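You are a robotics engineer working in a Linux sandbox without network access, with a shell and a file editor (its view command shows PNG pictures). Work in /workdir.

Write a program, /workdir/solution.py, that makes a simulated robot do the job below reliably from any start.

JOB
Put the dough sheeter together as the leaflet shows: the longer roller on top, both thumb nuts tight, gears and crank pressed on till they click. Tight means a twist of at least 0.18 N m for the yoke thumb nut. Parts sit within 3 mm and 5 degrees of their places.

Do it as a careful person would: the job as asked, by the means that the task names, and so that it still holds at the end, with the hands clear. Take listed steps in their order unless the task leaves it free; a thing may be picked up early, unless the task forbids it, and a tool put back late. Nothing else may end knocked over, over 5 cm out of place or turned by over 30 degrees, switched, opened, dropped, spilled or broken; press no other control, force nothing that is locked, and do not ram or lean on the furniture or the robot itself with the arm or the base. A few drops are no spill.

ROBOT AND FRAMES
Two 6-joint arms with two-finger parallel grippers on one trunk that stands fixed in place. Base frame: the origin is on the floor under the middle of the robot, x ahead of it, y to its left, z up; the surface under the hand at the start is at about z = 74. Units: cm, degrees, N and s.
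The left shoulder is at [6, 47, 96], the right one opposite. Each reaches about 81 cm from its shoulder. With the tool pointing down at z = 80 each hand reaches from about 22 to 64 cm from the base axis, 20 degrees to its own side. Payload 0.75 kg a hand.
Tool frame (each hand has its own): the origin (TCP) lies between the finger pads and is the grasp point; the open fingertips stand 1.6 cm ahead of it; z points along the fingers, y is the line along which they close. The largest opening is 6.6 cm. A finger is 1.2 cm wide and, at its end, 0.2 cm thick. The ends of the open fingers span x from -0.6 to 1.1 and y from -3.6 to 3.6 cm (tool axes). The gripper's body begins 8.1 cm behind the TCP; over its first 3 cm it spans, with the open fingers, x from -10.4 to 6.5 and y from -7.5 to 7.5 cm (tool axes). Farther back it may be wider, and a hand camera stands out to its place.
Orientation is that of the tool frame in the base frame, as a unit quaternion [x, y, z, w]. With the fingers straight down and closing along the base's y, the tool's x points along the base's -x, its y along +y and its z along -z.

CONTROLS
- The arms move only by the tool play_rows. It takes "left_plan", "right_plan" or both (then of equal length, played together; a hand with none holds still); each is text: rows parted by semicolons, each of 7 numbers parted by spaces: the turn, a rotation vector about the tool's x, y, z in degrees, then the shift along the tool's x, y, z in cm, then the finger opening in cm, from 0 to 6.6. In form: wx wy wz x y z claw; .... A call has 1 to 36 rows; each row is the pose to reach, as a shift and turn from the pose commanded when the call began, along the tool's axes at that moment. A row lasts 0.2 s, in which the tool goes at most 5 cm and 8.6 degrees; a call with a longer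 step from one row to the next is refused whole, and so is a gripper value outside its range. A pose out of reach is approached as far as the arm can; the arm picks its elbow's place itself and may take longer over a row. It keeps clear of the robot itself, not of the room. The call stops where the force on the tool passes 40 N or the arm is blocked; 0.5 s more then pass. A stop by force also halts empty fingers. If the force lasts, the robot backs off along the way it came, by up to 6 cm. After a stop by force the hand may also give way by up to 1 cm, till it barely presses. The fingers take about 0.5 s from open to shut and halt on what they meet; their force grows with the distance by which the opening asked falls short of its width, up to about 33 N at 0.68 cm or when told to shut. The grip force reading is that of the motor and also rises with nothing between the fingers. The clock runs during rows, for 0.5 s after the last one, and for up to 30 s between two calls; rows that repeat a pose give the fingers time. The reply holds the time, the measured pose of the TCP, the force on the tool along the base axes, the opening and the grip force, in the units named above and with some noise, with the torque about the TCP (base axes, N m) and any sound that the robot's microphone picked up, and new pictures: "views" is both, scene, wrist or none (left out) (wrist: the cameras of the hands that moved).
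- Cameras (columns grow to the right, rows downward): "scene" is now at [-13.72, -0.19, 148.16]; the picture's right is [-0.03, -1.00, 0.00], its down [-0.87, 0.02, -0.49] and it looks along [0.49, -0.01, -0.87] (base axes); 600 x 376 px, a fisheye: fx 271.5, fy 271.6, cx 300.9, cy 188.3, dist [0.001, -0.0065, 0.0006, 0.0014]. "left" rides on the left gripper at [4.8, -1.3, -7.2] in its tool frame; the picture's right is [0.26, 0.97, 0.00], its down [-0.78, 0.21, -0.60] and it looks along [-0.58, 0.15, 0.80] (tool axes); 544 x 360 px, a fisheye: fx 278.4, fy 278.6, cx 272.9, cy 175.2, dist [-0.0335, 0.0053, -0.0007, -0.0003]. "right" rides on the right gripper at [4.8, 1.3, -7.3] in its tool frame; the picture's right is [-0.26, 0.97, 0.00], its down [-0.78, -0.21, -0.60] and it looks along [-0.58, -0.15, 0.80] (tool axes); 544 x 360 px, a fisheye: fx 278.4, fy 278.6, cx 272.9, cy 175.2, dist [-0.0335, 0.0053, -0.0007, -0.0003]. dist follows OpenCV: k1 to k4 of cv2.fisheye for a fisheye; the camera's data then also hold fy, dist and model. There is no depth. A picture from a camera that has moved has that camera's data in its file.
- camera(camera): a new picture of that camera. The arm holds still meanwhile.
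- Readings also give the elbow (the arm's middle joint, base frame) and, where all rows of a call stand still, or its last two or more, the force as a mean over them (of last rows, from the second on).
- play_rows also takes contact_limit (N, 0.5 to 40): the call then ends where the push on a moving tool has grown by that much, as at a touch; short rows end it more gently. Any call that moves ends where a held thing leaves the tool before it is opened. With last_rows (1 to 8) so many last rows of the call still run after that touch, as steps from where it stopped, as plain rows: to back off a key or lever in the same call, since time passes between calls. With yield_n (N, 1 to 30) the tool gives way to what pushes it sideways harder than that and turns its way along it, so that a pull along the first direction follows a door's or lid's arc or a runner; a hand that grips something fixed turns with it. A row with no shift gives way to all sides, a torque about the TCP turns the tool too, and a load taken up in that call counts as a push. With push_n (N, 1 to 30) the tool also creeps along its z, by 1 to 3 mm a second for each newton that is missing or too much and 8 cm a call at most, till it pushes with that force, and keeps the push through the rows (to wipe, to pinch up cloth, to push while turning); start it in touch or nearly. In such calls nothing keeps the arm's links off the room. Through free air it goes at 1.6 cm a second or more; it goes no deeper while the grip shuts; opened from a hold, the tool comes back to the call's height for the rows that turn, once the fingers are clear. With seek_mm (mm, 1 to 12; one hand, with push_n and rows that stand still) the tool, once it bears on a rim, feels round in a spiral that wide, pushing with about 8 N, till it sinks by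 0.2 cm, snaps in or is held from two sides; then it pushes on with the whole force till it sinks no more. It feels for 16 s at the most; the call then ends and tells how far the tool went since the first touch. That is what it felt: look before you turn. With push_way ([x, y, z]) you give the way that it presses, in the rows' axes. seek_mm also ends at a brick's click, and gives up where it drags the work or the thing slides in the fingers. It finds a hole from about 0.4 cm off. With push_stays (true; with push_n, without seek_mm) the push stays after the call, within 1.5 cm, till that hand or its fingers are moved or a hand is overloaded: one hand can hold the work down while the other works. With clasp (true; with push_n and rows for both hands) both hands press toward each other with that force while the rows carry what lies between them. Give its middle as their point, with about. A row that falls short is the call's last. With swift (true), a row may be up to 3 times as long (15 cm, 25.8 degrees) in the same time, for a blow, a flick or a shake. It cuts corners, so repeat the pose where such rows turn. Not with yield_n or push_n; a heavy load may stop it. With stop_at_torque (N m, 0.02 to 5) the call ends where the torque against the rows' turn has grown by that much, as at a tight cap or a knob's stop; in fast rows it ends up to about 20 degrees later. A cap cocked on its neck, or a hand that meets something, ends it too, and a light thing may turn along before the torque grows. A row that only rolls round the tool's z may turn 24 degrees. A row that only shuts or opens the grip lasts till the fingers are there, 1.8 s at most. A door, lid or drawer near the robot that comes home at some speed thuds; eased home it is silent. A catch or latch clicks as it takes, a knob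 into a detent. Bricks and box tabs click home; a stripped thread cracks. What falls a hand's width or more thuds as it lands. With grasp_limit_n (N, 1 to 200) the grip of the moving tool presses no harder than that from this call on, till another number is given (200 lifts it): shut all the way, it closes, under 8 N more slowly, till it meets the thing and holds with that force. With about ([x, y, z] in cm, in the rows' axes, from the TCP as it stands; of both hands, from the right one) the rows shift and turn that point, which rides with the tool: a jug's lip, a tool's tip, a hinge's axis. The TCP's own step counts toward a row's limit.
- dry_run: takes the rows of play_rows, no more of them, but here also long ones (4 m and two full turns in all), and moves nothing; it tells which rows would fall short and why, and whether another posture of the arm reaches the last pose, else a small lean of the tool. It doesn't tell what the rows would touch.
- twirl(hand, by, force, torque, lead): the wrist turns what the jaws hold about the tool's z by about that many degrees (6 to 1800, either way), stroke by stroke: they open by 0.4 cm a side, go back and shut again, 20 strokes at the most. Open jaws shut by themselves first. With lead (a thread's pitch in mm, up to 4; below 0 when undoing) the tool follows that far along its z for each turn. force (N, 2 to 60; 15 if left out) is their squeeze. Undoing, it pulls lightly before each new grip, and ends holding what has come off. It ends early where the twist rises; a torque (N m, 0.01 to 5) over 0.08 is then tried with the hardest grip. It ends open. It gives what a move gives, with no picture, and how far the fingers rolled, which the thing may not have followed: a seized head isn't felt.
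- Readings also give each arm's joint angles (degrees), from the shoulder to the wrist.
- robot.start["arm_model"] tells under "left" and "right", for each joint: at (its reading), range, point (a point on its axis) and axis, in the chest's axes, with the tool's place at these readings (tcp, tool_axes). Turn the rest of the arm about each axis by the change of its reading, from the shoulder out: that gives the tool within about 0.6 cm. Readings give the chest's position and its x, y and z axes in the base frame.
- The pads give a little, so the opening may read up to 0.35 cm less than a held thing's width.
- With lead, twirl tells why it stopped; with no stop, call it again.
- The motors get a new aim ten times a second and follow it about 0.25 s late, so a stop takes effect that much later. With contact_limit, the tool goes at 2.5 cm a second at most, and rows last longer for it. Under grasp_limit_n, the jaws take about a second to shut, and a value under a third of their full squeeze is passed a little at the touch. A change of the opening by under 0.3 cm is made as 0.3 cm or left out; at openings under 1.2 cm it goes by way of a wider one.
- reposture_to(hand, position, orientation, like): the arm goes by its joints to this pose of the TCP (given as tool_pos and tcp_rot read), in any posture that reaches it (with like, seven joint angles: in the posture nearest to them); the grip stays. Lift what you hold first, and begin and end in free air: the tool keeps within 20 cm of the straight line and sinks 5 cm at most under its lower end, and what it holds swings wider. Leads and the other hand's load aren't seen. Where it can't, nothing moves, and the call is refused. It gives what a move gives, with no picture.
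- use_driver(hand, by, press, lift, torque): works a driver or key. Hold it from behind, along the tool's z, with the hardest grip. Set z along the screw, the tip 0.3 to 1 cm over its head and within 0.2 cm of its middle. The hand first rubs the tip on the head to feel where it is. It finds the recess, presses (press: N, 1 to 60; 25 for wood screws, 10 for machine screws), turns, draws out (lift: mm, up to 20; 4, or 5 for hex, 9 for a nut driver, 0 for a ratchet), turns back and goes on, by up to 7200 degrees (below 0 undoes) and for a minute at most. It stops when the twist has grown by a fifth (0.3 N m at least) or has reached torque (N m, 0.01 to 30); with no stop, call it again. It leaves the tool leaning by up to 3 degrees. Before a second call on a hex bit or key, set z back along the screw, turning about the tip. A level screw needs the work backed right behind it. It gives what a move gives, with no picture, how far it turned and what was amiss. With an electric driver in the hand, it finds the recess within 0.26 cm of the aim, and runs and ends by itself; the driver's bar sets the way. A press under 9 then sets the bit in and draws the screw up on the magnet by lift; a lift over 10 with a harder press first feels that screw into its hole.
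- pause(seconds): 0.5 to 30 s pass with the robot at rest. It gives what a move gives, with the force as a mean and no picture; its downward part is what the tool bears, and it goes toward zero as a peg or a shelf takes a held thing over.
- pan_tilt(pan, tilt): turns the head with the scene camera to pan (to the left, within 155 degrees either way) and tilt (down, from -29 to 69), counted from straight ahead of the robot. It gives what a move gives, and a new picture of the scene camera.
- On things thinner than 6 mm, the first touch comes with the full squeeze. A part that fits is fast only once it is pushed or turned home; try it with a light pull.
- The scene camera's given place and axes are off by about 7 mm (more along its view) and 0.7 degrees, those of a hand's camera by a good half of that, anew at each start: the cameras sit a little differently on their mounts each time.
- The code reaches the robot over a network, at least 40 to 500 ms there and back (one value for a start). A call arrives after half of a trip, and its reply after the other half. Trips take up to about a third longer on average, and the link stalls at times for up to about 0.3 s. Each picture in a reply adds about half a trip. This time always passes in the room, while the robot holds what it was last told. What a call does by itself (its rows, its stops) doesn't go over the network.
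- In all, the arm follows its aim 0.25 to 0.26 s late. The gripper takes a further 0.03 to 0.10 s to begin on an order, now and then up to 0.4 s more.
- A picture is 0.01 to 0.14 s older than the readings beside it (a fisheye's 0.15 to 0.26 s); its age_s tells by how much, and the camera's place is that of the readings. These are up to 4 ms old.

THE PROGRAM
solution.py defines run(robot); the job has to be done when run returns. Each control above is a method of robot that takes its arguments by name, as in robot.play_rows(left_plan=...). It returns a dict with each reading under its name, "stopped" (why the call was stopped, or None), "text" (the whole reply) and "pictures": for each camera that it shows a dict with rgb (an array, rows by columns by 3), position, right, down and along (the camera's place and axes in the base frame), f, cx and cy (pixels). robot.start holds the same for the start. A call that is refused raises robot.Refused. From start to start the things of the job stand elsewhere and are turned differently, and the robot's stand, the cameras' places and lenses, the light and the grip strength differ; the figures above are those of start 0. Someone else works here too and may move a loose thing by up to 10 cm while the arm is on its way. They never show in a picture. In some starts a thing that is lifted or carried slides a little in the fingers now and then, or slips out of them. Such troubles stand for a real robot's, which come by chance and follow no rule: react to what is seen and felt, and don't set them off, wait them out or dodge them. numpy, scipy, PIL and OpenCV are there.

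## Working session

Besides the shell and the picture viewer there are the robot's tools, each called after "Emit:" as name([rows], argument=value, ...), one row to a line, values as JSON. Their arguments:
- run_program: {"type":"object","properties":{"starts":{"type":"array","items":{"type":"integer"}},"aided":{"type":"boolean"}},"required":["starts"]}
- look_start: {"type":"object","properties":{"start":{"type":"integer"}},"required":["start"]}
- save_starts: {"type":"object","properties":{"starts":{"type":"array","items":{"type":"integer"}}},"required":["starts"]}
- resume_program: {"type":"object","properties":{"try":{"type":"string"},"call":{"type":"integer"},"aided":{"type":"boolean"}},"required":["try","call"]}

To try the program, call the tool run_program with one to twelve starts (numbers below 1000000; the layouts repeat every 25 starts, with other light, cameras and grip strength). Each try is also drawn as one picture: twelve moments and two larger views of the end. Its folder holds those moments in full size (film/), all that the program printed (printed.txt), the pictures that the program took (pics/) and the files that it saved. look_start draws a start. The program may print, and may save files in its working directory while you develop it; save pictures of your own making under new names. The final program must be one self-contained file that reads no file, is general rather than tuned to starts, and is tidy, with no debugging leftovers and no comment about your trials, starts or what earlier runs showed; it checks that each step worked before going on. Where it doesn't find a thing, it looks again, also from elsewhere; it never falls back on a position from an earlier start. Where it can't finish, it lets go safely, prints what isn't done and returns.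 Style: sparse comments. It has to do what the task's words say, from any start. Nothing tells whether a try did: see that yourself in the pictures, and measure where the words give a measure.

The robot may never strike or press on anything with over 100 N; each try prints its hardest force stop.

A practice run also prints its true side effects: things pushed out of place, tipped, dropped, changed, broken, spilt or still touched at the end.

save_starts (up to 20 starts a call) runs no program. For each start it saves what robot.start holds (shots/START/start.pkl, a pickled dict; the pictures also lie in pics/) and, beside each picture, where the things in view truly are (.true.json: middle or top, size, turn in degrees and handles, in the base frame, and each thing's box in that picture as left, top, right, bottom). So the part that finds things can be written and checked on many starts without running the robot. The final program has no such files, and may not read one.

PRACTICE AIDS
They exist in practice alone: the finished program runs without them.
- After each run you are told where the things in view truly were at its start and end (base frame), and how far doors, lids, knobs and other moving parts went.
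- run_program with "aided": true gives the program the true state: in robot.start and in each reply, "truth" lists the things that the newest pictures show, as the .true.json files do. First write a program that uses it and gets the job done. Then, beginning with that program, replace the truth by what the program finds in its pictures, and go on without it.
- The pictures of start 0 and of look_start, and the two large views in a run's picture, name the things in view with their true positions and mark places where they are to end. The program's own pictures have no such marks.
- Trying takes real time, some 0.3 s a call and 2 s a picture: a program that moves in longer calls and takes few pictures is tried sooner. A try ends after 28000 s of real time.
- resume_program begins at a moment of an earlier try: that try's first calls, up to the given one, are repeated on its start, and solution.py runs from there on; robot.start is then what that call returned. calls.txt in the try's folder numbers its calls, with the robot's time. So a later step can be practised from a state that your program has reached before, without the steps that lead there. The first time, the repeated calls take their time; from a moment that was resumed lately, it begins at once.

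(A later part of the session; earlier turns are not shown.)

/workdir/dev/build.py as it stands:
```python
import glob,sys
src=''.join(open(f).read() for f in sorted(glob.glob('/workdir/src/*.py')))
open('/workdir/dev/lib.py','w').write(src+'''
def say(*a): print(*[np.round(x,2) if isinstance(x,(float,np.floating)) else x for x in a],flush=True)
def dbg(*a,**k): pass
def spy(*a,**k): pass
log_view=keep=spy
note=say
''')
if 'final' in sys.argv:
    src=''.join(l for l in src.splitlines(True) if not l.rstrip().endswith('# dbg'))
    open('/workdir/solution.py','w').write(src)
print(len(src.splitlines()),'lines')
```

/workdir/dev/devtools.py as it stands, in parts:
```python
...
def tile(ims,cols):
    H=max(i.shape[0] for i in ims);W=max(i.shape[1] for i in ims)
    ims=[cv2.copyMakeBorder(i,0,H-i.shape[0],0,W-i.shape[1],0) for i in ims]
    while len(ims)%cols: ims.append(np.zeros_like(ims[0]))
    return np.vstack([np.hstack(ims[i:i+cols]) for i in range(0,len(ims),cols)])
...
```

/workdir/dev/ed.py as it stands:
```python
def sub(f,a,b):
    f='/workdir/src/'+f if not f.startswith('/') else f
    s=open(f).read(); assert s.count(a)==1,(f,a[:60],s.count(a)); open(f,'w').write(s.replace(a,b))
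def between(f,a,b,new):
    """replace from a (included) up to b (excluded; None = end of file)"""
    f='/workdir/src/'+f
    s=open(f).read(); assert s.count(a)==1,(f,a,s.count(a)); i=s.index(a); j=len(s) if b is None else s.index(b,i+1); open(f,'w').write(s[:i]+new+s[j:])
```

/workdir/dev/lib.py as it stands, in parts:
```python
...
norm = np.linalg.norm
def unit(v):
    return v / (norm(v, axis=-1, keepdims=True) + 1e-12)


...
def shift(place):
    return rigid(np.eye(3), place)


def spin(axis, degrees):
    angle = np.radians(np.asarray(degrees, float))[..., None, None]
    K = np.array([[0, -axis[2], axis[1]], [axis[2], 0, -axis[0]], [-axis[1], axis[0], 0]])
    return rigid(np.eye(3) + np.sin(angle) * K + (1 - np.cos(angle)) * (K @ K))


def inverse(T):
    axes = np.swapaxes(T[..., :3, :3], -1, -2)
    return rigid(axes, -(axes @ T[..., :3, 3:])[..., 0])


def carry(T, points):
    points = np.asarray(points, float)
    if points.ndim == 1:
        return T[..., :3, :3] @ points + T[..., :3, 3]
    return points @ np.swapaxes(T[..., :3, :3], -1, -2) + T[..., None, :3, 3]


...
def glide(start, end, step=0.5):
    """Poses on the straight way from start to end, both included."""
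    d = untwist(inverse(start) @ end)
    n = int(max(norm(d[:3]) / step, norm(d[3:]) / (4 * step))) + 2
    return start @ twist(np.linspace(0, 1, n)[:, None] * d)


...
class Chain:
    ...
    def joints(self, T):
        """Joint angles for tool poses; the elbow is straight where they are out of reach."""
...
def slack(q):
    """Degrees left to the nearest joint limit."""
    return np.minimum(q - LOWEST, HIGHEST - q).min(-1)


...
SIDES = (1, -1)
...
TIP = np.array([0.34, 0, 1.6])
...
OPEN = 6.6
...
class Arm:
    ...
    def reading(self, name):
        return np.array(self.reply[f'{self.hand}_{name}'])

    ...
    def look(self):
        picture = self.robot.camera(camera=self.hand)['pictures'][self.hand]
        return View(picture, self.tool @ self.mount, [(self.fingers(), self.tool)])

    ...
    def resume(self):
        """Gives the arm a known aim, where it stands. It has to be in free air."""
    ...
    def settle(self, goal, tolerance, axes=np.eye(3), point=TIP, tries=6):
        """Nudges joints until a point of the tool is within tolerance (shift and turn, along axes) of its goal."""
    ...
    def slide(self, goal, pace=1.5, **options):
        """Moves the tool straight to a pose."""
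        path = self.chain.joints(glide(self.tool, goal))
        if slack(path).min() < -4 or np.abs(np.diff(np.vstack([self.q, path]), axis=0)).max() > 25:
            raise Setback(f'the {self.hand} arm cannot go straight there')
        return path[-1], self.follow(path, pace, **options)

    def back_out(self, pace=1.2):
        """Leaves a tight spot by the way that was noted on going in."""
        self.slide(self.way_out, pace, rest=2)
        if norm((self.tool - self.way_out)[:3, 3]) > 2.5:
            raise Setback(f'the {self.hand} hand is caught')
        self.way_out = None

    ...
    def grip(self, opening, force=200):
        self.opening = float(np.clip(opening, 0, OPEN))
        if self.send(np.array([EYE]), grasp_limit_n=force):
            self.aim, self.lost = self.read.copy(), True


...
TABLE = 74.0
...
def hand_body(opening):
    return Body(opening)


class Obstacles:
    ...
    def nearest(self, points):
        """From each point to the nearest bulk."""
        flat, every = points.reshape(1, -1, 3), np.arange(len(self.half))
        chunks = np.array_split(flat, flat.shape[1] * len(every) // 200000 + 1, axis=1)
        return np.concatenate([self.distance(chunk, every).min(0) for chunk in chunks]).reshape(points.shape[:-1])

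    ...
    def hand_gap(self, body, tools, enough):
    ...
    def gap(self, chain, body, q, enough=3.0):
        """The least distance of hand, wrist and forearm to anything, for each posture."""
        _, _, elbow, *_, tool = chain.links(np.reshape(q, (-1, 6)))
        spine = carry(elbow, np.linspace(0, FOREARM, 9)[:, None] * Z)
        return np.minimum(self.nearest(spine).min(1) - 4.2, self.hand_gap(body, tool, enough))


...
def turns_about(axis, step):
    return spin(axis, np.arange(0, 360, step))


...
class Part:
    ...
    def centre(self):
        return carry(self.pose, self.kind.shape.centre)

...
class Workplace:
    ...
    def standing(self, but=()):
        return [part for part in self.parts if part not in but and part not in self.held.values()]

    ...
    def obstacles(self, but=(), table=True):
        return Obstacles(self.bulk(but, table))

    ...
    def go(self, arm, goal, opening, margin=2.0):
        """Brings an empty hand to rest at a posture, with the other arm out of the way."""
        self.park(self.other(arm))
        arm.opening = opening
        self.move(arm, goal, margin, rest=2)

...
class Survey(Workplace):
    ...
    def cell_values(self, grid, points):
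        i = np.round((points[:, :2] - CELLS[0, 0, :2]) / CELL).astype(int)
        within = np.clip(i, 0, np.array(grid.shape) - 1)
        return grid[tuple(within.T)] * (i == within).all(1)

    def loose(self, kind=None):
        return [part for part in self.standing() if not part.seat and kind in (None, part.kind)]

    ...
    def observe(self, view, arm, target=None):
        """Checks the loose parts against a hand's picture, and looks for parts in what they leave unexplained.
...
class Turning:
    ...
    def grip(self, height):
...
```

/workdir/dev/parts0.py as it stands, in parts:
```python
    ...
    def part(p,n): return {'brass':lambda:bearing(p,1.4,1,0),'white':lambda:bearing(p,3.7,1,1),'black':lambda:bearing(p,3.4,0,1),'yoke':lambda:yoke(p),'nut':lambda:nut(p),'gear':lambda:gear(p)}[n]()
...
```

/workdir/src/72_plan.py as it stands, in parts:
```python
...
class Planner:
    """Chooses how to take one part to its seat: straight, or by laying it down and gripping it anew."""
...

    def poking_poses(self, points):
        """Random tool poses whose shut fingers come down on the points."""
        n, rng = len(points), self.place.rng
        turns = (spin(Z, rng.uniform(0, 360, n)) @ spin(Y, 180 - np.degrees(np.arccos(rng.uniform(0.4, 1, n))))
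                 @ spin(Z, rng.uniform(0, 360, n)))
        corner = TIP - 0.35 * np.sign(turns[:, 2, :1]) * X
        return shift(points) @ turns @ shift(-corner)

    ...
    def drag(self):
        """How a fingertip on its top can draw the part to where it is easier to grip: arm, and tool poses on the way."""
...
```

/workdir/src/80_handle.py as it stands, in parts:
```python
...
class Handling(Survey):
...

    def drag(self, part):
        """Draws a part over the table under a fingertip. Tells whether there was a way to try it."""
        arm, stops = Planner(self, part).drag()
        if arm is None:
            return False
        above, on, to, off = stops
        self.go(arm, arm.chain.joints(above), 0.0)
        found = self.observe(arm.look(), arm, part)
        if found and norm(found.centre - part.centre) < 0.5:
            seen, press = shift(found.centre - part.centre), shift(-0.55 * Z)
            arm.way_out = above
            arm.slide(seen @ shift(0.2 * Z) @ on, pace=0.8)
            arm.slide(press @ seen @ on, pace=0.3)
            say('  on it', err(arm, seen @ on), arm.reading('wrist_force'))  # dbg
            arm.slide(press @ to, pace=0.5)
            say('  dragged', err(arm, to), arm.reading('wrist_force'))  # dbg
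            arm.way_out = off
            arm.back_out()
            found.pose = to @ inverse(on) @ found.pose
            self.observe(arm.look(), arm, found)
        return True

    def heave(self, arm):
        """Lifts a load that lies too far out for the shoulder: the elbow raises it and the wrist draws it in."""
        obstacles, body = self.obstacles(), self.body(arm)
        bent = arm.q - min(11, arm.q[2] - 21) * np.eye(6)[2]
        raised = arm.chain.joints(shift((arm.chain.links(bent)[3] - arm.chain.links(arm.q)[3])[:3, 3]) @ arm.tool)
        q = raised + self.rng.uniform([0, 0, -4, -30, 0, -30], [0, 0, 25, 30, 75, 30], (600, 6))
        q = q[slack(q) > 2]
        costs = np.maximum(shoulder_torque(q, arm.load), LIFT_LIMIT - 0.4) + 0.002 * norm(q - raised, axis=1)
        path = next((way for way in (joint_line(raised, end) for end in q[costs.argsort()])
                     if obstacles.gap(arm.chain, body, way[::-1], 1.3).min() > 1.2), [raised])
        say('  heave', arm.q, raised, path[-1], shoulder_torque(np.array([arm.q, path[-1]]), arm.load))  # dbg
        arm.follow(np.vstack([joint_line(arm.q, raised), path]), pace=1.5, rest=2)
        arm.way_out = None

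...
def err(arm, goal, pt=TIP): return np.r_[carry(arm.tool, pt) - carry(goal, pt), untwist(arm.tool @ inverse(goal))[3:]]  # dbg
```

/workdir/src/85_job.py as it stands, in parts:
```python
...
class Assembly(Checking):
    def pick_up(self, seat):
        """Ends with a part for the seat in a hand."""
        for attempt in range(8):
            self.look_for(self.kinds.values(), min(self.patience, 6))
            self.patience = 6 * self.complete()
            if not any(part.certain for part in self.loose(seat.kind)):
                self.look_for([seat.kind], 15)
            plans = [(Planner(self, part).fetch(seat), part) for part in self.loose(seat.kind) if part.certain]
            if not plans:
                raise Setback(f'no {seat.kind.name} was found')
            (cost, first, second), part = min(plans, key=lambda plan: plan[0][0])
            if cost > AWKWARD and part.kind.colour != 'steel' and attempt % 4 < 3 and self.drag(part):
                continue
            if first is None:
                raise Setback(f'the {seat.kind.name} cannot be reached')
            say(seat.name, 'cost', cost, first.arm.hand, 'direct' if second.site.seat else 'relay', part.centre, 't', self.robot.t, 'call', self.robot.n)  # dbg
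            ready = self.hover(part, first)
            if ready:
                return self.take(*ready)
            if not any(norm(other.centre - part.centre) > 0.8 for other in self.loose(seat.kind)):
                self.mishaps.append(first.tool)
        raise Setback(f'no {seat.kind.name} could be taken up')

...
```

View /workdir/runs/032_start4/film.png

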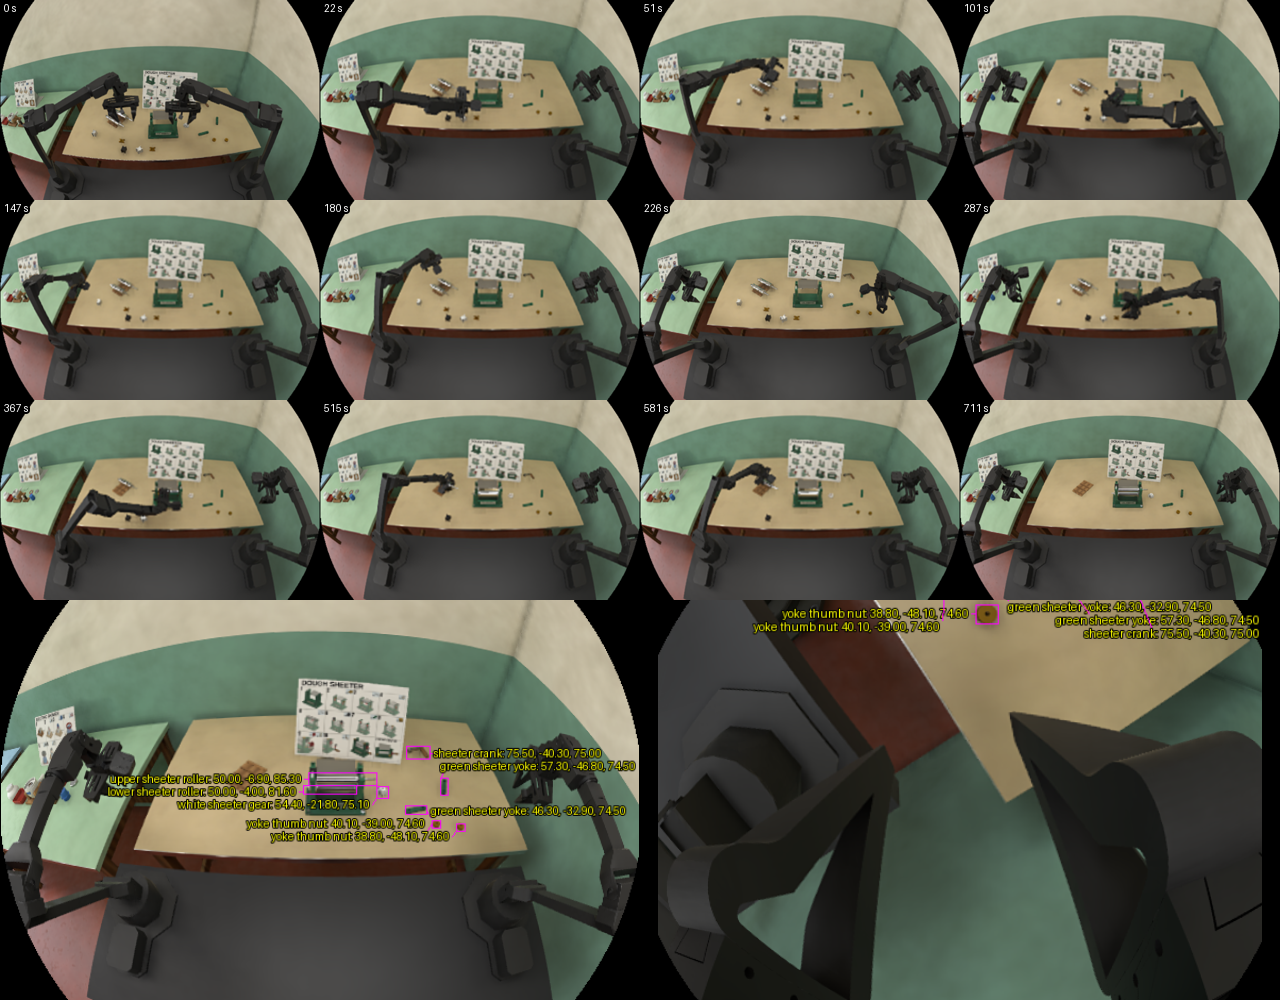

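```bash
cd /workdir/dev; cat > /tmp/e.py <<'P'
import sys; sys.path.insert(0,'/workdir/dev')
from ed import *
between('72_plan.py','''    def poking_poses(self, points):''',None,'''    def poking_poses(self, points, tip=TIP):
        """Random tool poses that bring a point of the tool down on the points."""
        n, rng = len(points), self.place.rng
        turns = (spin(Z, rng.uniform(0, 360, n)) @ spin(Y, 180 - np.degrees(np.arccos(rng.uniform(0.3, 1, n))))
                 @ spin(Z, rng.uniform(0, 360, n)))
        return shift(points) @ turns @ shift(-tip)

    def ease(self, spot):
        """In how many ways a hand gets to a spot of the table, from 0 to 2."""
        tools, shares = self.poking_poses(np.tile(np.r_[spot[:2], TABLE + 0.8], (3000, 1))), []
        for arm in self.place.arms:
            q = arm.chain.joints(tools)
            q = q[slack(q - arm.offsets) > 1.2]
            shares += [len(q) * (self.obstacles.gap(arm.chain, hand_body(0.0), q[:120], 0.2) > 0.1).mean()] if len(q) else []
        return sum(shares) / len(tools)

    def helpful_moves(self):
        """Free ways over the table to where the part is easier to grip, the best first."""
        place, points = self.place, carry(self.part.pose, self.kind.outline)
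        moves = [move for far in (2.5, 5, 9) for move in carry(turns_about(Z, 24), far * X)
                 if self.standing.nearest(points[::8] + np.linspace(0.3, 1, 6)[:, None, None] * move).min() > 0.5
                 and place.cell_values(place.top, points + 2 * move).all()]
        gains = np.array([self.ease(self.part.centre + move) for move in moves]) - 1.3 * self.ease(self.part.centre)
        return [moves[i] for i in np.argsort(-gains) if gains[i] > 0]

    def shove(self, move, arm, body, tip):
        """Tool poses by which a point of the tool comes down behind the part and pushes it along, if there are any."""
        rng, way, n = self.place.rng, unit(move), 30000
        itself = Obstacles([b.at(self.part.pose) for b in self.kind.bulk])
        spots = self.part.centre - rng.uniform(-2, self.kind.shape.radius + 2, (n, 1)) * way + rng.normal(0, 0.25, (n, 3))
        spots[:, 2] = rng.uniform(TABLE + 0.35, max(2 * self.part.centre[2] - TABLE - 0.4, TABLE + 0.6), n)
        tools = self.poking_poses(spots[(itself.nearest(spots) > 0.3) & (itself.nearest(spots + 1.5 * way) < 0.1)], tip)
        ends = shift(move + 0.5 * way) @ tools
        able = (slack(arm.chain.joints(np.array([tools, ends])) - arm.offsets) > 1.2).all(0)
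        tools = tools[able & (tools[:, :3, 2] @ (way - 1.4 * Z) > 0)][:600]
        gaps = np.minimum(self.obstacles.hand_gap(body, tools, 0.6), itself.hand_gap(body, tools, 0.6))
        costs = 0.3 * carry(tools, tip)[:, 2] - 2 * gaps - 0.5 * tools[:, :3, 2] @ way
        for T in tools[gaps > 0.15][costs[gaps > 0.15].argsort()][:25]:
            end = shift(move + 0.5 * way) @ T
            for up in (1, 0):
                stops = [shift(3 * unit(up * Z - T[:3, 2])) @ T, T, end, shift(2.5 * unit(up * Z - T[:3, 2]) - 0.5 * way) @ end]
                legs = [glide(a, b, 0.7) for a, b in zip(stops, stops[1:])]
                q = arm.chain.joints(np.concatenate(legs))
                if (slack(q - arm.offsets).min() > 1 and itself.hand_gap(body, legs[0], 0.2).min() > 0.12
                        and self.obstacles.gap(arm.chain, body, q, 0.2).min() > 0.1):
                    return stops
        return None
''')
between('80_handle.py','''    def drag(self, part):''','''    def heave(''','''    def shove(self, part):
        """Pushes a part with a fingertip to where it is easier to grip. Tells whether there was a way to try it."""
        planner = Planner(self, part)
        fingers = [(0.0, TIP)] + [(OPEN, TIP + side * OPEN / 2 * Y) for side in SIDES]
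        for move, (opening, tip), arm in itertools.product(planner.helpful_moves(), fingers, self.arms):
            stops = planner.shove(move, arm, hand_body(opening), tip)
            if stops:
                say('  shove', arm.hand, part.centre, move, opening, carry(stops[1], tip) - part.centre, stops[1][:3, 2])  # dbg
                self.go(arm, arm.chain.joints(stops[0]), opening)
                self.sweep(part, arm, *stops)
                return True
        return False

    def sweep(self, part, arm, above, behind, end, off):
        found = self.observe(arm.look(), arm, part)
        if found and norm(found.centre - part.centre) < 0.5:
            seen = shift((found.centre - part.centre) * (X + Y))
            arm.way_out = above
            arm.slide(seen @ behind, pace=0.8, contact_limit=15)
            arm.settle(seen @ behind, [0.2, 0.2, 0.15, 2, 2, 2], tries=2)
            say('  behind', err(arm, seen @ behind), arm.reading('wrist_force'))  # dbg
            arm.slide(end, pace=0.5, contact_limit=15)
            say('  pushed', err(arm, end), arm.reading('wrist_force'))  # dbg
            arm.way_out = off
            arm.back_out()
            found.pose = end @ inverse(behind) @ found.pose
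            found = self.observe(arm.look(), arm, found)
            say('  now at', found and found.centre)  # dbg

''')
sub('85_job.py','self.drag(part)','self.shove(part)')
P
python /tmp/e.py; python build.py; cat > h2.py <<'P'
from rp import *
for run,ck,name,at in (('032_start4','s7','top bearing',(64,-2)),('032_start8','s9','yoke',(61,-2)),('035_start24','s9','yoke',(54,7)),('035_start23','s7','top bearing',(64,-1)),('030_start3','s1','bottom bearing',(60,9)),('035_start0','s14','crank',(57,-8)),('034_start14','s2','yoke',(64,5)),('034_start18','s1','crank',(64,-12)),('034_start18','s1','top bearing',(61,3)),('032_start21','s4','middle bearing',(55,-15)),('032_start17','s9','yoke',(23,-13)),('035_start11','s7','yoke',(24,4)),('032_start1','s2','yoke',(67,-14)),('035_start13','s4','middle bearing',(60,12))):
    w=resume(f'{run}/ck_{ck}.pkl',None);c=w.loose(w.kinds[name])
    p=min(c,key=lambda p:norm(p.centre[:2]-at))
    t=time.time();pl=Planner(w,p);print(run,name,p.centre,round(pl.ease(p.centre),3),end=' ')
    w.go=w.sweep=lambda *a:None
    print(w.shove(p),round(time.time()-t))
P
python h2.py
```

```text
2644 lines
032_start4 top bearing [64.   -1.98 75.7 ] 0.0 False 5
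032_start8 yoke [60.69 -2.02 74.49] 0.0 False 18
035_start24 yoke [54.44  7.54 74.5 ] 0.008   shove left [54.44  7.54 74.5 ] [ 1.55 -4.76  0.  ] 6.6 [-1.59  4.21  0.07] [-0.   -0.73 -0.68]
True 32
035_start23 top bearing [64.13 -1.09 75.7 ] 0.0 False 7
030_start3 bottom bearing [60.51  8.76 74.7 ] 0.024   shove left [60.51  8.76 74.7 ] [1.55 4.76 0.  ] 6.6 [-0.96 -2.37  0.17] [ 0.27 -0.63 -0.73]
True 13
035_start0 crank [57.23 -8.31 75.03] 0.03   shove right [57.23 -8.31 75.03] [2.5 0.  0. ] 0.0 [ 1.57 -0.4   0.11] [ 0.38  0.54 -0.75]
True 14
034_start14 yoke [63.53  4.81 74.5 ] 0.001 False 7
034_start18 crank [ 64.5  -11.95  75.01] 0.0 False 22
034_start18 top bearing [61.32  3.12 75.7 ] 0.007 False 6
032_start21 middle bearing [ 54.76 -14.93  75.85] 0.003   shove right [ 54.76 -14.93  75.85] [-0.94 -8.95  0.  ] 6.6 [0.49 2.76 1.32] [-0.06  0.52 -0.85]
True 4
032_start17 yoke [ 23.21 -13.06  74.49] 0.146   shove left [ 23.21 -13.06  74.49] [ 2.28 -1.02  0.  ] 0.0 [-2.09  0.61  0.07] [-0.2  -0.3  -0.93]
True 4
035_start11 yoke [24.06  3.54 74.5 ] 0.019   shove left [24.06  3.54 74.5 ] [-0.94 -8.95  0.  ] 0.0 [0.75 5.52 0.05] [-0.04  0.31 -0.95]
True 4
032_start1 yoke [ 66.93 -14.42  74.49] 0.003 False 10
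035_start13 middle bearing [60.83 11.53 75.86] 0.034   shove left [60.83 11.53 75.86] [-7.28  5.29  0.  ] 6.6 [ 2.55 -2.11  1.4 ] [ 0.03 -0.73 -0.69]
True 3
```

```bash
cd /workdir && ls && wc -l src/*.py && cat dev/build.py && cat dev/exp.py && cat dev/full.py
```

```text
dev
pics
runs
shots
solution.py
src
start0
tmp
   176 src/10_space.py
   185 src/20_shapes.py
   178 src/30_sight.py
   209 src/40_arm.py
   204 src/50_room.py
    98 src/55_calib.py
   256 src/60_kinds.py
   200 src/65_spot.py
   106 src/70_cell.py
   226 src/71_survey.py
   246 src/72_plan.py
   228 src/80_handle.py
    94 src/82_nuts.py
    89 src/83_check.py
   149 src/85_job.py
  2644 total
import glob,sys
src=''.join(open(f).read() for f in sorted(glob.glob('/workdir/src/*.py')))
open('/workdir/dev/lib.py','w').write(src+'''
def say(*a): print(*[np.round(x,2) if isinstance(x,(float,np.floating)) else x for x in a],flush=True)
def dbg(*a,**k): pass
def spy(*a,**k): pass
log_view=keep=spy
note=say
''')
if 'final' in sys.argv:
    src=''.join(l for l in src.splitlines(True) if not l.rstrip().endswith('# dbg'))
    open('/workdir/solution.py','w').write(src)
print(len(src.splitlines()),'lines')
from devtools import *
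n_dbg=[0];n_view=[0]
def dbg(name,view,items,at,half=80):
    n_dbg[0]+=1;cv2.imwrite(f'dbg_{n_dbg[0]:03d}_{name}.png',draw(view,items,at=at,half=half,size=380))
def pack(parts): return [(p.kind.name,p.pose,p.clarity,p.seat and p.seat.name) for p in parts]
def log_view(w,view,arm,target,tag):
    n_view[0]+=1;v=copy.copy(view);v.cache={};v.screens=[];held=w.held.get(arm)
    if tag!='table' or target: lib.say(f'  [view {n_view[0]} {tag}]')
    pickle.dump(dict(view=v,tag=tag,arm=arm.hand,width=arm.width,screen=view.screens[0][1],q=[a.read for a in w.arms],parts=pack(w.parts),target=target and w.parts.index(target),held=held and (w.parts.index(held),held.grasp),n=w.robot.n),open(f'view_{n_view[0]:03d}.pkl','wb'))
def keep(w,name): save(w,name)
def fmt(a): return [np.round(x,2) if isinstance(x,(float,np.floating)) else x for x in a]
def say(*a):
    with open('log.txt','a') as f: print(*fmt(a),file=f)
def note(*a): say(*a);print(*fmt(a),flush=True)
def hook(): lib.dbg=dbg;lib.log_view=log_view;lib.keep=keep;lib.say=say;lib.note=note
def start(robot):
    hook();return Assembly(Proxy(robot))
def job(w):
    import traceback,resource
    try: w.assemble();note('DONE')
    except Exception as e: note('FAILED',repr(e),'call',w.robot.n);say(traceback.format_exc());print(traceback.format_exc().splitlines()[-3][-90:]) if not isinstance(e,Setback) else 0
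    try: w.persist(w.clear_hands,tries=4)
    except Exception as e: note('NOT CLEAR',repr(e));say(traceback.format_exc())
    note('t',w.robot.t,'cpu',round(time.process_time()),'views',n_view[0],'MB',resource.getrusage(0).ru_maxrss//1000)
def resume(path,robot):
    if robot is not None: hook()
    w=restore('/workdir/runs/'+path,robot);K=make_kinds();S=make_seats(K)
    for p in w.parts:
        p.kind=K[p.kind.name];p.seat=p.seat and [s for s in S if s.name==p.seat.name][0]
    w.done=[s for s in S if s.name in [x.name for x in getattr(w,'done',[])]]
    w.kinds,w.seats=K,S
    ys=CELLS[0,w.top.sum(0)>20,1];w.flanks=np.array([ys.min(initial=-58)-3,ys.max(initial=58)+3])
    return w
def extra(arm): return arm.reply['text'].split('head pan')[1].split('\n')[1:]
def compare(w,P,verbose=False):
    out=[];bad=0
    off=np.median([min((p.centre-t.centre for p in w.parts if p.kind.name==t.kind.name),key=norm,default=np.zeros(3)) for t in P],0)
    for t in P:
        c=[p for p in w.parts if p.kind.name==t.kind.name and norm(p.centre-t.centre)<2.5]
        if not c: out.append(f'{t.kind.name}:MISSING');bad+=1;continue
        p=c[0];d=untwist(inverse(t.pose)@p.pose@p.kind.turns);a=norm(d[:,3:],axis=1).min();e=norm(p.centre-t.centre-off)
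        if a>8 or e>.6: bad+=1
        if a>8 or e>.6 or verbose: out.append(f'{t.kind.name}:{e:.1f}/{a:.0f}/c{p.clarity:.0f}')
    out+=[f'EXTRA {p.kind.name} {p.centre[:2].round()}' for p in w.parts if not any(p.kind.name==t.kind.name and norm(p.centre-t.centre)<2.5 for t in P)]
    return f'bad {bad} off {off} '+' '.join(out)
import sys; sys.path.insert(0,'/workdir/dev')
from exp import *
def run(robot):
    job(start(robot))
```

```bash
cd /workdir && cat src/80_handle.py
```

```text
# ---------------------------------------------------------------- taking, laying down, putting in

class Handling(Survey):
    def widest(self, part, stance):
        """The widest opening, up to a generous one, with which the hand gets to the part."""
        obstacles, way, width = self.obstacles(but=[part]), glide(stance.clear, stance.tool, 1.0), float(stance.grip.widths)
        spares = [s for s in (2.4, 1.8, 1.2) if width + s <= OPEN]
        return width + next((s for s in spares if obstacles.hand_gap(hand_body(round(width + s, 1)), way, 0.3).min() > 0.12), SPARE)

    def hover(self, part, stance):
        """Looks at a part from where its taking begins. Returns part and stance as they now are, if they still serve."""
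        arm = stance.arm
        self.go(arm, arm.chain.joints(stance.clear), self.widest(part, stance))
        found = self.observe(arm.look(), arm, part)
        say('  hover', found and untwist(inverse(shift(part.centre)) @ found.pose @ inverse(part.pose) @ shift(part.centre)), found and found.clarity, len(self.parts))  # dbg
        if found is None or norm(found.centre - part.centre) > 0.8:
            return None
        poses = found.pose @ found.kind.turns
        pose = poses[norm(poses - stance.pose, axis=(1, 2)).argmin()]
        fresh = Planner(self, found).stance(arm, Site(pose[None], np.zeros(1)), stance.grip)
        if fresh.pose is None or norm((fresh.clear - stance.clear)[:3, 3]) > 2:
            return None
        return found, fresh

    def take(self, part, stance):
        arm, opening = stance.arm, self.widest(part, stance)
        if abs(opening - arm.opening) > 0.1:
            arm.grip(opening)
        arm.way_out = stance.clear
        self.mishaps.append(stance.tool)
        arm.slide(stance.tool, pace=1.2, contact_limit=20)
        arm.settle(stance.tool, [0.15, 0.15, 0.1, 2, 2, 2], tries=3)
        say('  at part', err(arm, stance.tool), 'open', arm.opening)  # dbg
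        if norm(carry(arm.tool, TIP) - carry(stance.tool, TIP)) > 0.5:
            raise Setback(f'the fingers did not get round the {part.kind.name}')
        if stance.grip.costs >= MAKESHIFT:
            arm.grip(0, force=6)
        arm.grip(0)
        say('  width', arm.width, 'of', stance.grip.widths, 'z', arm.tool[:3, 2], arm.reading('wrist_force'))  # dbg
        if arm.width < 0.15 or abs(arm.width + 0.1 - stance.grip.widths) > (0.45 if stance.grip.costs < MAKESHIFT else 1):
            arm.grip(opening)
            raise Setback(f'the {part.kind.name} is not gripped as meant')
        self.mishaps.pop()
        part.seat, part.stuck = None, False
        centring = shift(-carry(inverse(arm.tool) @ stance.tool, TIP)[1] * Y)
        part.grasp, self.held[arm], arm.load = centring @ inverse(arm.tool) @ part.pose, part, part.kind.weight
        if shoulder_torque(arm.chain.joints(np.array([stance.tool, stance.clear])), arm.load).max() > LIFT_LIMIT:
            self.heave(arm)
        else:
            arm.back_out(pace=1.5)
        self.check_hold(arm, arm.look())

    def shove(self, part):
        """Pushes a part with a fingertip to where it is easier to grip. Tells whether there was a way to try it."""
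        planner = Planner(self, part)
        fingers = [(0.0, TIP)] + [(OPEN, TIP + side * OPEN / 2 * Y) for side in SIDES]
        for move, (opening, tip), arm in itertools.product(planner.helpful_moves(), fingers, self.arms):
            stops = planner.shove(move, arm, hand_body(opening), tip)
            if stops:
                say('  shove', arm.hand, part.centre, move, opening, carry(stops[1], tip) - part.centre, stops[1][:3, 2])  # dbg
                self.go(arm, arm.chain.joints(stops[0]), opening)
                self.sweep(part, arm, *stops)
                return True
        return False

    def sweep(self, part, arm, above, behind, end, off):
        found = self.observe(arm.look(), arm, part)
        if found and norm(found.centre - part.centre) < 0.5:
            seen = shift((found.centre - part.centre) * (X + Y))
            arm.way_out = above
            arm.slide(seen @ behind, pace=0.8, contact_limit=15)
            arm.settle(seen @ behind, [0.2, 0.2, 0.15, 2, 2, 2], tries=2)
            say('  behind', err(arm, seen @ behind), arm.reading('wrist_force'))  # dbg
            arm.slide(end, pace=0.5, contact_limit=15)
            say('  pushed', err(arm, end), arm.reading('wrist_force'))  # dbg
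            arm.way_out = off
            arm.back_out()
            found.pose = end @ inverse(behind) @ found.pose
            found = self.observe(arm.look(), arm, found)
            say('  now at', found and found.centre)  # dbg

    def heave(self, arm):
        """Lifts a load that lies too far out for the shoulder: the elbow raises it and the wrist draws it in."""
        obstacles, body = self.obstacles(), self.body(arm)
        bent = arm.q - min(11, arm.q[2] - 21) * np.eye(6)[2]
        raised = arm.chain.joints(shift((arm.chain.links(bent)[3] - arm.chain.links(arm.q)[3])[:3, 3]) @ arm.tool)
        q = raised + self.rng.uniform([0, 0, -4, -30, 0, -30], [0, 0, 25, 30, 75, 30], (600, 6))
        q = q[slack(q) > 2]
        costs = np.maximum(shoulder_torque(q, arm.load), LIFT_LIMIT - 0.4) + 0.002 * norm(q - raised, axis=1)
        path = next((way for way in (joint_line(raised, end) for end in q[costs.argsort()])
                     if obstacles.gap(arm.chain, body, way[::-1], 1.3).min() > 1.2), [raised])
        say('  heave', arm.q, raised, path[-1], shoulder_torque(np.array([arm.q, path[-1]]), arm.load))  # dbg
        arm.follow(np.vstack([joint_line(arm.q, raised), path]), pace=1.5, rest=2)
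        arm.way_out = None

    def check_hold(self, arm, view):
        """Whether the held part has slid in the fingers; its grasp is brought up to date."""
        part, tips = self.held[arm], arm.tool @ shift(TIP)
        shape, expected, others = part.kind.shape, arm.tool @ part.grasp, self.scenery()
        log_view(self, view, arm, None, 'hold')  # dbg
        if arm.width < 0.15:
            raise Setback(f'the {part.kind.name} is not in the fingers')
        firm = fit_edges([view], shape, expected, [0.05, 0.03, 0.02, 0.3, 0.3, 0.6], tips, others, (4, 3, 2))
        moves = tips @ twist(lattice(np.arange(-0.8, 0.81, 0.1), [0], np.arange(-0.3, 1.01, 0.1), [0], np.arange(-42, 43, 6), [0])) @ inverse(tips)
        loose = max((fit_edges([view], shape, T, [0.15, 0.04, 0.15, 1, 5, 1], tips, others, (4, 3, 2))
                     for T in [expected] + rank_moves(view, shape, expected, moves, others)), key=lambda fit: fit.quality)
        slid = loose.quality > 1.2 * firm.quality
        for _ in range(3 * slid):
            loose = max(loose, fit_edges([view], shape, loose.pose, [0.3, 0.04, 0.3, 2, 5, 2], tips, others, (7, 4, 3, 2)),
                        key=lambda fit: fit.quality)
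        say('  hold', 'SLID' if slid else '', untwist(inverse(tips) @ firm.pose @ inverse(expected) @ tips), 'q', firm.quality, '| loose', untwist(inverse(tips) @ loose.pose @ inverse(expected) @ tips), loose.quality)  # dbg
        part.pose = (loose if slid else firm).pose
        part.grasp = inverse(arm.tool) @ part.pose
        dbg('hold', view, [(shape, part.pose)], carry(tips, np.zeros(3)), 120)  # dbg
        return slid

    def let_go(self, arm, opening):
        part = self.held.pop(arm)
        part.pose, arm.load = arm.tool @ part.grasp, 0.0
        arm.grip(opening)

    def lay(self, stance):
        arm = stance.arm
        part = self.held[arm]
        self.move(arm, arm.chain.joints(stance.clear))
        arm.way_out = stance.clear
        arm.slide(shift(0.4 * Z) @ stance.tool, pace=1.2)
        arm.slide(shift(-0.15 * Z) @ stance.tool, pace=0.3)
        say('  laid', stance.pose[:3, 3], err(arm, stance.tool), arm.reading('wrist_force'))  # dbg
        self.let_go(arm, self.widest(part, stance) + 0.1)
        part.pose = stance.pose
        arm.back_out()
        self.observe(arm.look(), arm, part)

    def recover(self):
        """After a setback: gives up a part that has left the fingers, and backs out into free air."""
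        for arm in self.arms:
            if arm in self.held and arm.width < 0.15:
                part = self.held[arm]
                self.let_go(arm, arm.width + 1)
                self.forget(part)
            if arm.way_out is not None:
                arm.back_out()

    def frame_near(self, view, seat):
        """The frame's pose as this picture has it, which makes up for what the calibration leaves."""
        about = self.frame @ shift(seat.short_by(seat.catches[0].distance)[:3, 3])
        others = [(part.kind.shape, part.pose) for part in self.parts if part.seat or part in self.held.values()]
        fit = fit_edges([view], self.frame_shape, self.frame, [0.1, 0.1, 0.03, 0.15, 0.15, 0.2], about, others, (4, 3, 2))
        say('  frame', untwist(inverse(about) @ fit.pose @ inverse(self.frame) @ about), 'q', fit.quality, fit.support)  # dbg
        return fit.pose if fit.quality > 0.45 else self.frame


class Approach:
    """A held part on its way into a seat. Distances count back from the seat, twists are in the frame's axes."""

    def __init__(self, arm, part, stance, frame, nominal):
        self.arm, self.part, self.seat, self.frame = arm, part, stance.site.seat, frame
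        planned, centre = inverse(nominal) @ stance.pose, part.kind.shape.centre
        self.short = (carry(self.seat.pose, centre) - carry(planned, centre)) @ self.seat.way
        self.home = shift(self.short * self.seat.way) @ planned
        self.origin = self.seat.pose[:3, 3]

    def tool(self, distance, sway=np.zeros(6)):
        return (self.frame @ shift(self.origin - distance * self.seat.way) @ twist(sway) @ shift(-self.origin)
                @ self.home @ inverse(self.part.grasp))

    @property
    def offset(self):
        """How the part stands off its seat, as a twist."""
        return untwist(shift(-self.origin) @ inverse(self.frame) @ self.arm.tool @ self.part.grasp @ inverse(self.home) @ shift(self.origin))

    @property
    def left(self):
        return -self.offset[:3] @ self.seat.way

    def line_up(self, catch):
        along, before = np.abs(self.seat.way), self.tool(catch.distance + 0.4, catch.lean + np.zeros(6))
        self.arm.slide(before, pace=1.2)
        self.arm.settle(before, np.r_[0.08 + 0.17 * along, 1 - 0.2 * along], self.frame[:3, :3],
                        carry(self.part.grasp @ inverse(self.home), self.origin), tries=3)
        say('  lined up', self.offset)  # dbg

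    def feel_past(self, catch, press=0.65, sink=0.3):
        """Presses on, and sways ever wider until the part has sunk past the catch."""
        lean = catch.lean + np.zeros(6)
        if self.left > catch.distance + 0.8:
            self.arm.slide(self.tool(catch.distance + 0.3, lean), pace=0.8)
        self.arm.slide(self.tool(catch.distance - press, lean), pace=0.35)
        lean[:3] -= np.clip(self.offset - lean, -0.3, 0.3)[:3] * (self.seat.way == 0)
        for radius in (0.1, 0.18, 0.26, 0.34, 0.22, None):
            say('  feel', catch.distance, 'left', self.left, self.offset, self.arm.reading('wrist_force'))  # dbg
            if self.left < catch.distance - sink:
                return
            if radius is None:
                raise Setback(f'the {self.seat.name} does not go in')
            t = np.radians(np.arange(0, 361, 30))
            sways = lean + radius * np.c_[np.cos(t), np.sin(t), np.sin(2 * t)] @ catch.sways
            self.arm.follow(self.arm.chain.joints(self.tool(catch.distance - press, sways)), pace=0.14)

    def lower(self):
        """Takes the part down to its seat, or to where it is dropped from."""
        goal = self.short if self.short > 0.1 else -0.25
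        for more in (0, 0.4):
            self.arm.slide(self.tool(goal - more), pace=0.7)
            if self.left < self.short + 0.35:
                return
        raise Setback(f'the {self.seat.name} does not go down')

    def press_home(self):
        """Pushes straight and ever harder until the part snaps on."""
        arm, way, trim = self.arm, self.frame[:3, :3] @ self.seat.way, np.zeros(3)
        arm.sounds.clear()
        arm.slide(self.tool(0.05), pace=0.5)
        for force in (9, 16, 21, 25, 29, 33, 37):
            if arm.heard('snap', 'click'):
                break
            felt = arm.push(force * way + trim, carry(self.frame, self.origin))
            say('  press', force, felt, self.offset, arm.sounds)  # dbg
            trim += np.clip(0.5 * (force * way - felt), -2, 2)
        arm.play([arm.slack_aim()])
        if not arm.heard('snap', 'click'):
            raise Setback(f'the {self.seat.name} did not click')


def err(arm, goal, pt=TIP): return np.r_[carry(arm.tool, pt) - carry(goal, pt), untwist(arm.tool @ inverse(goal))[3:]]  # dbg
```

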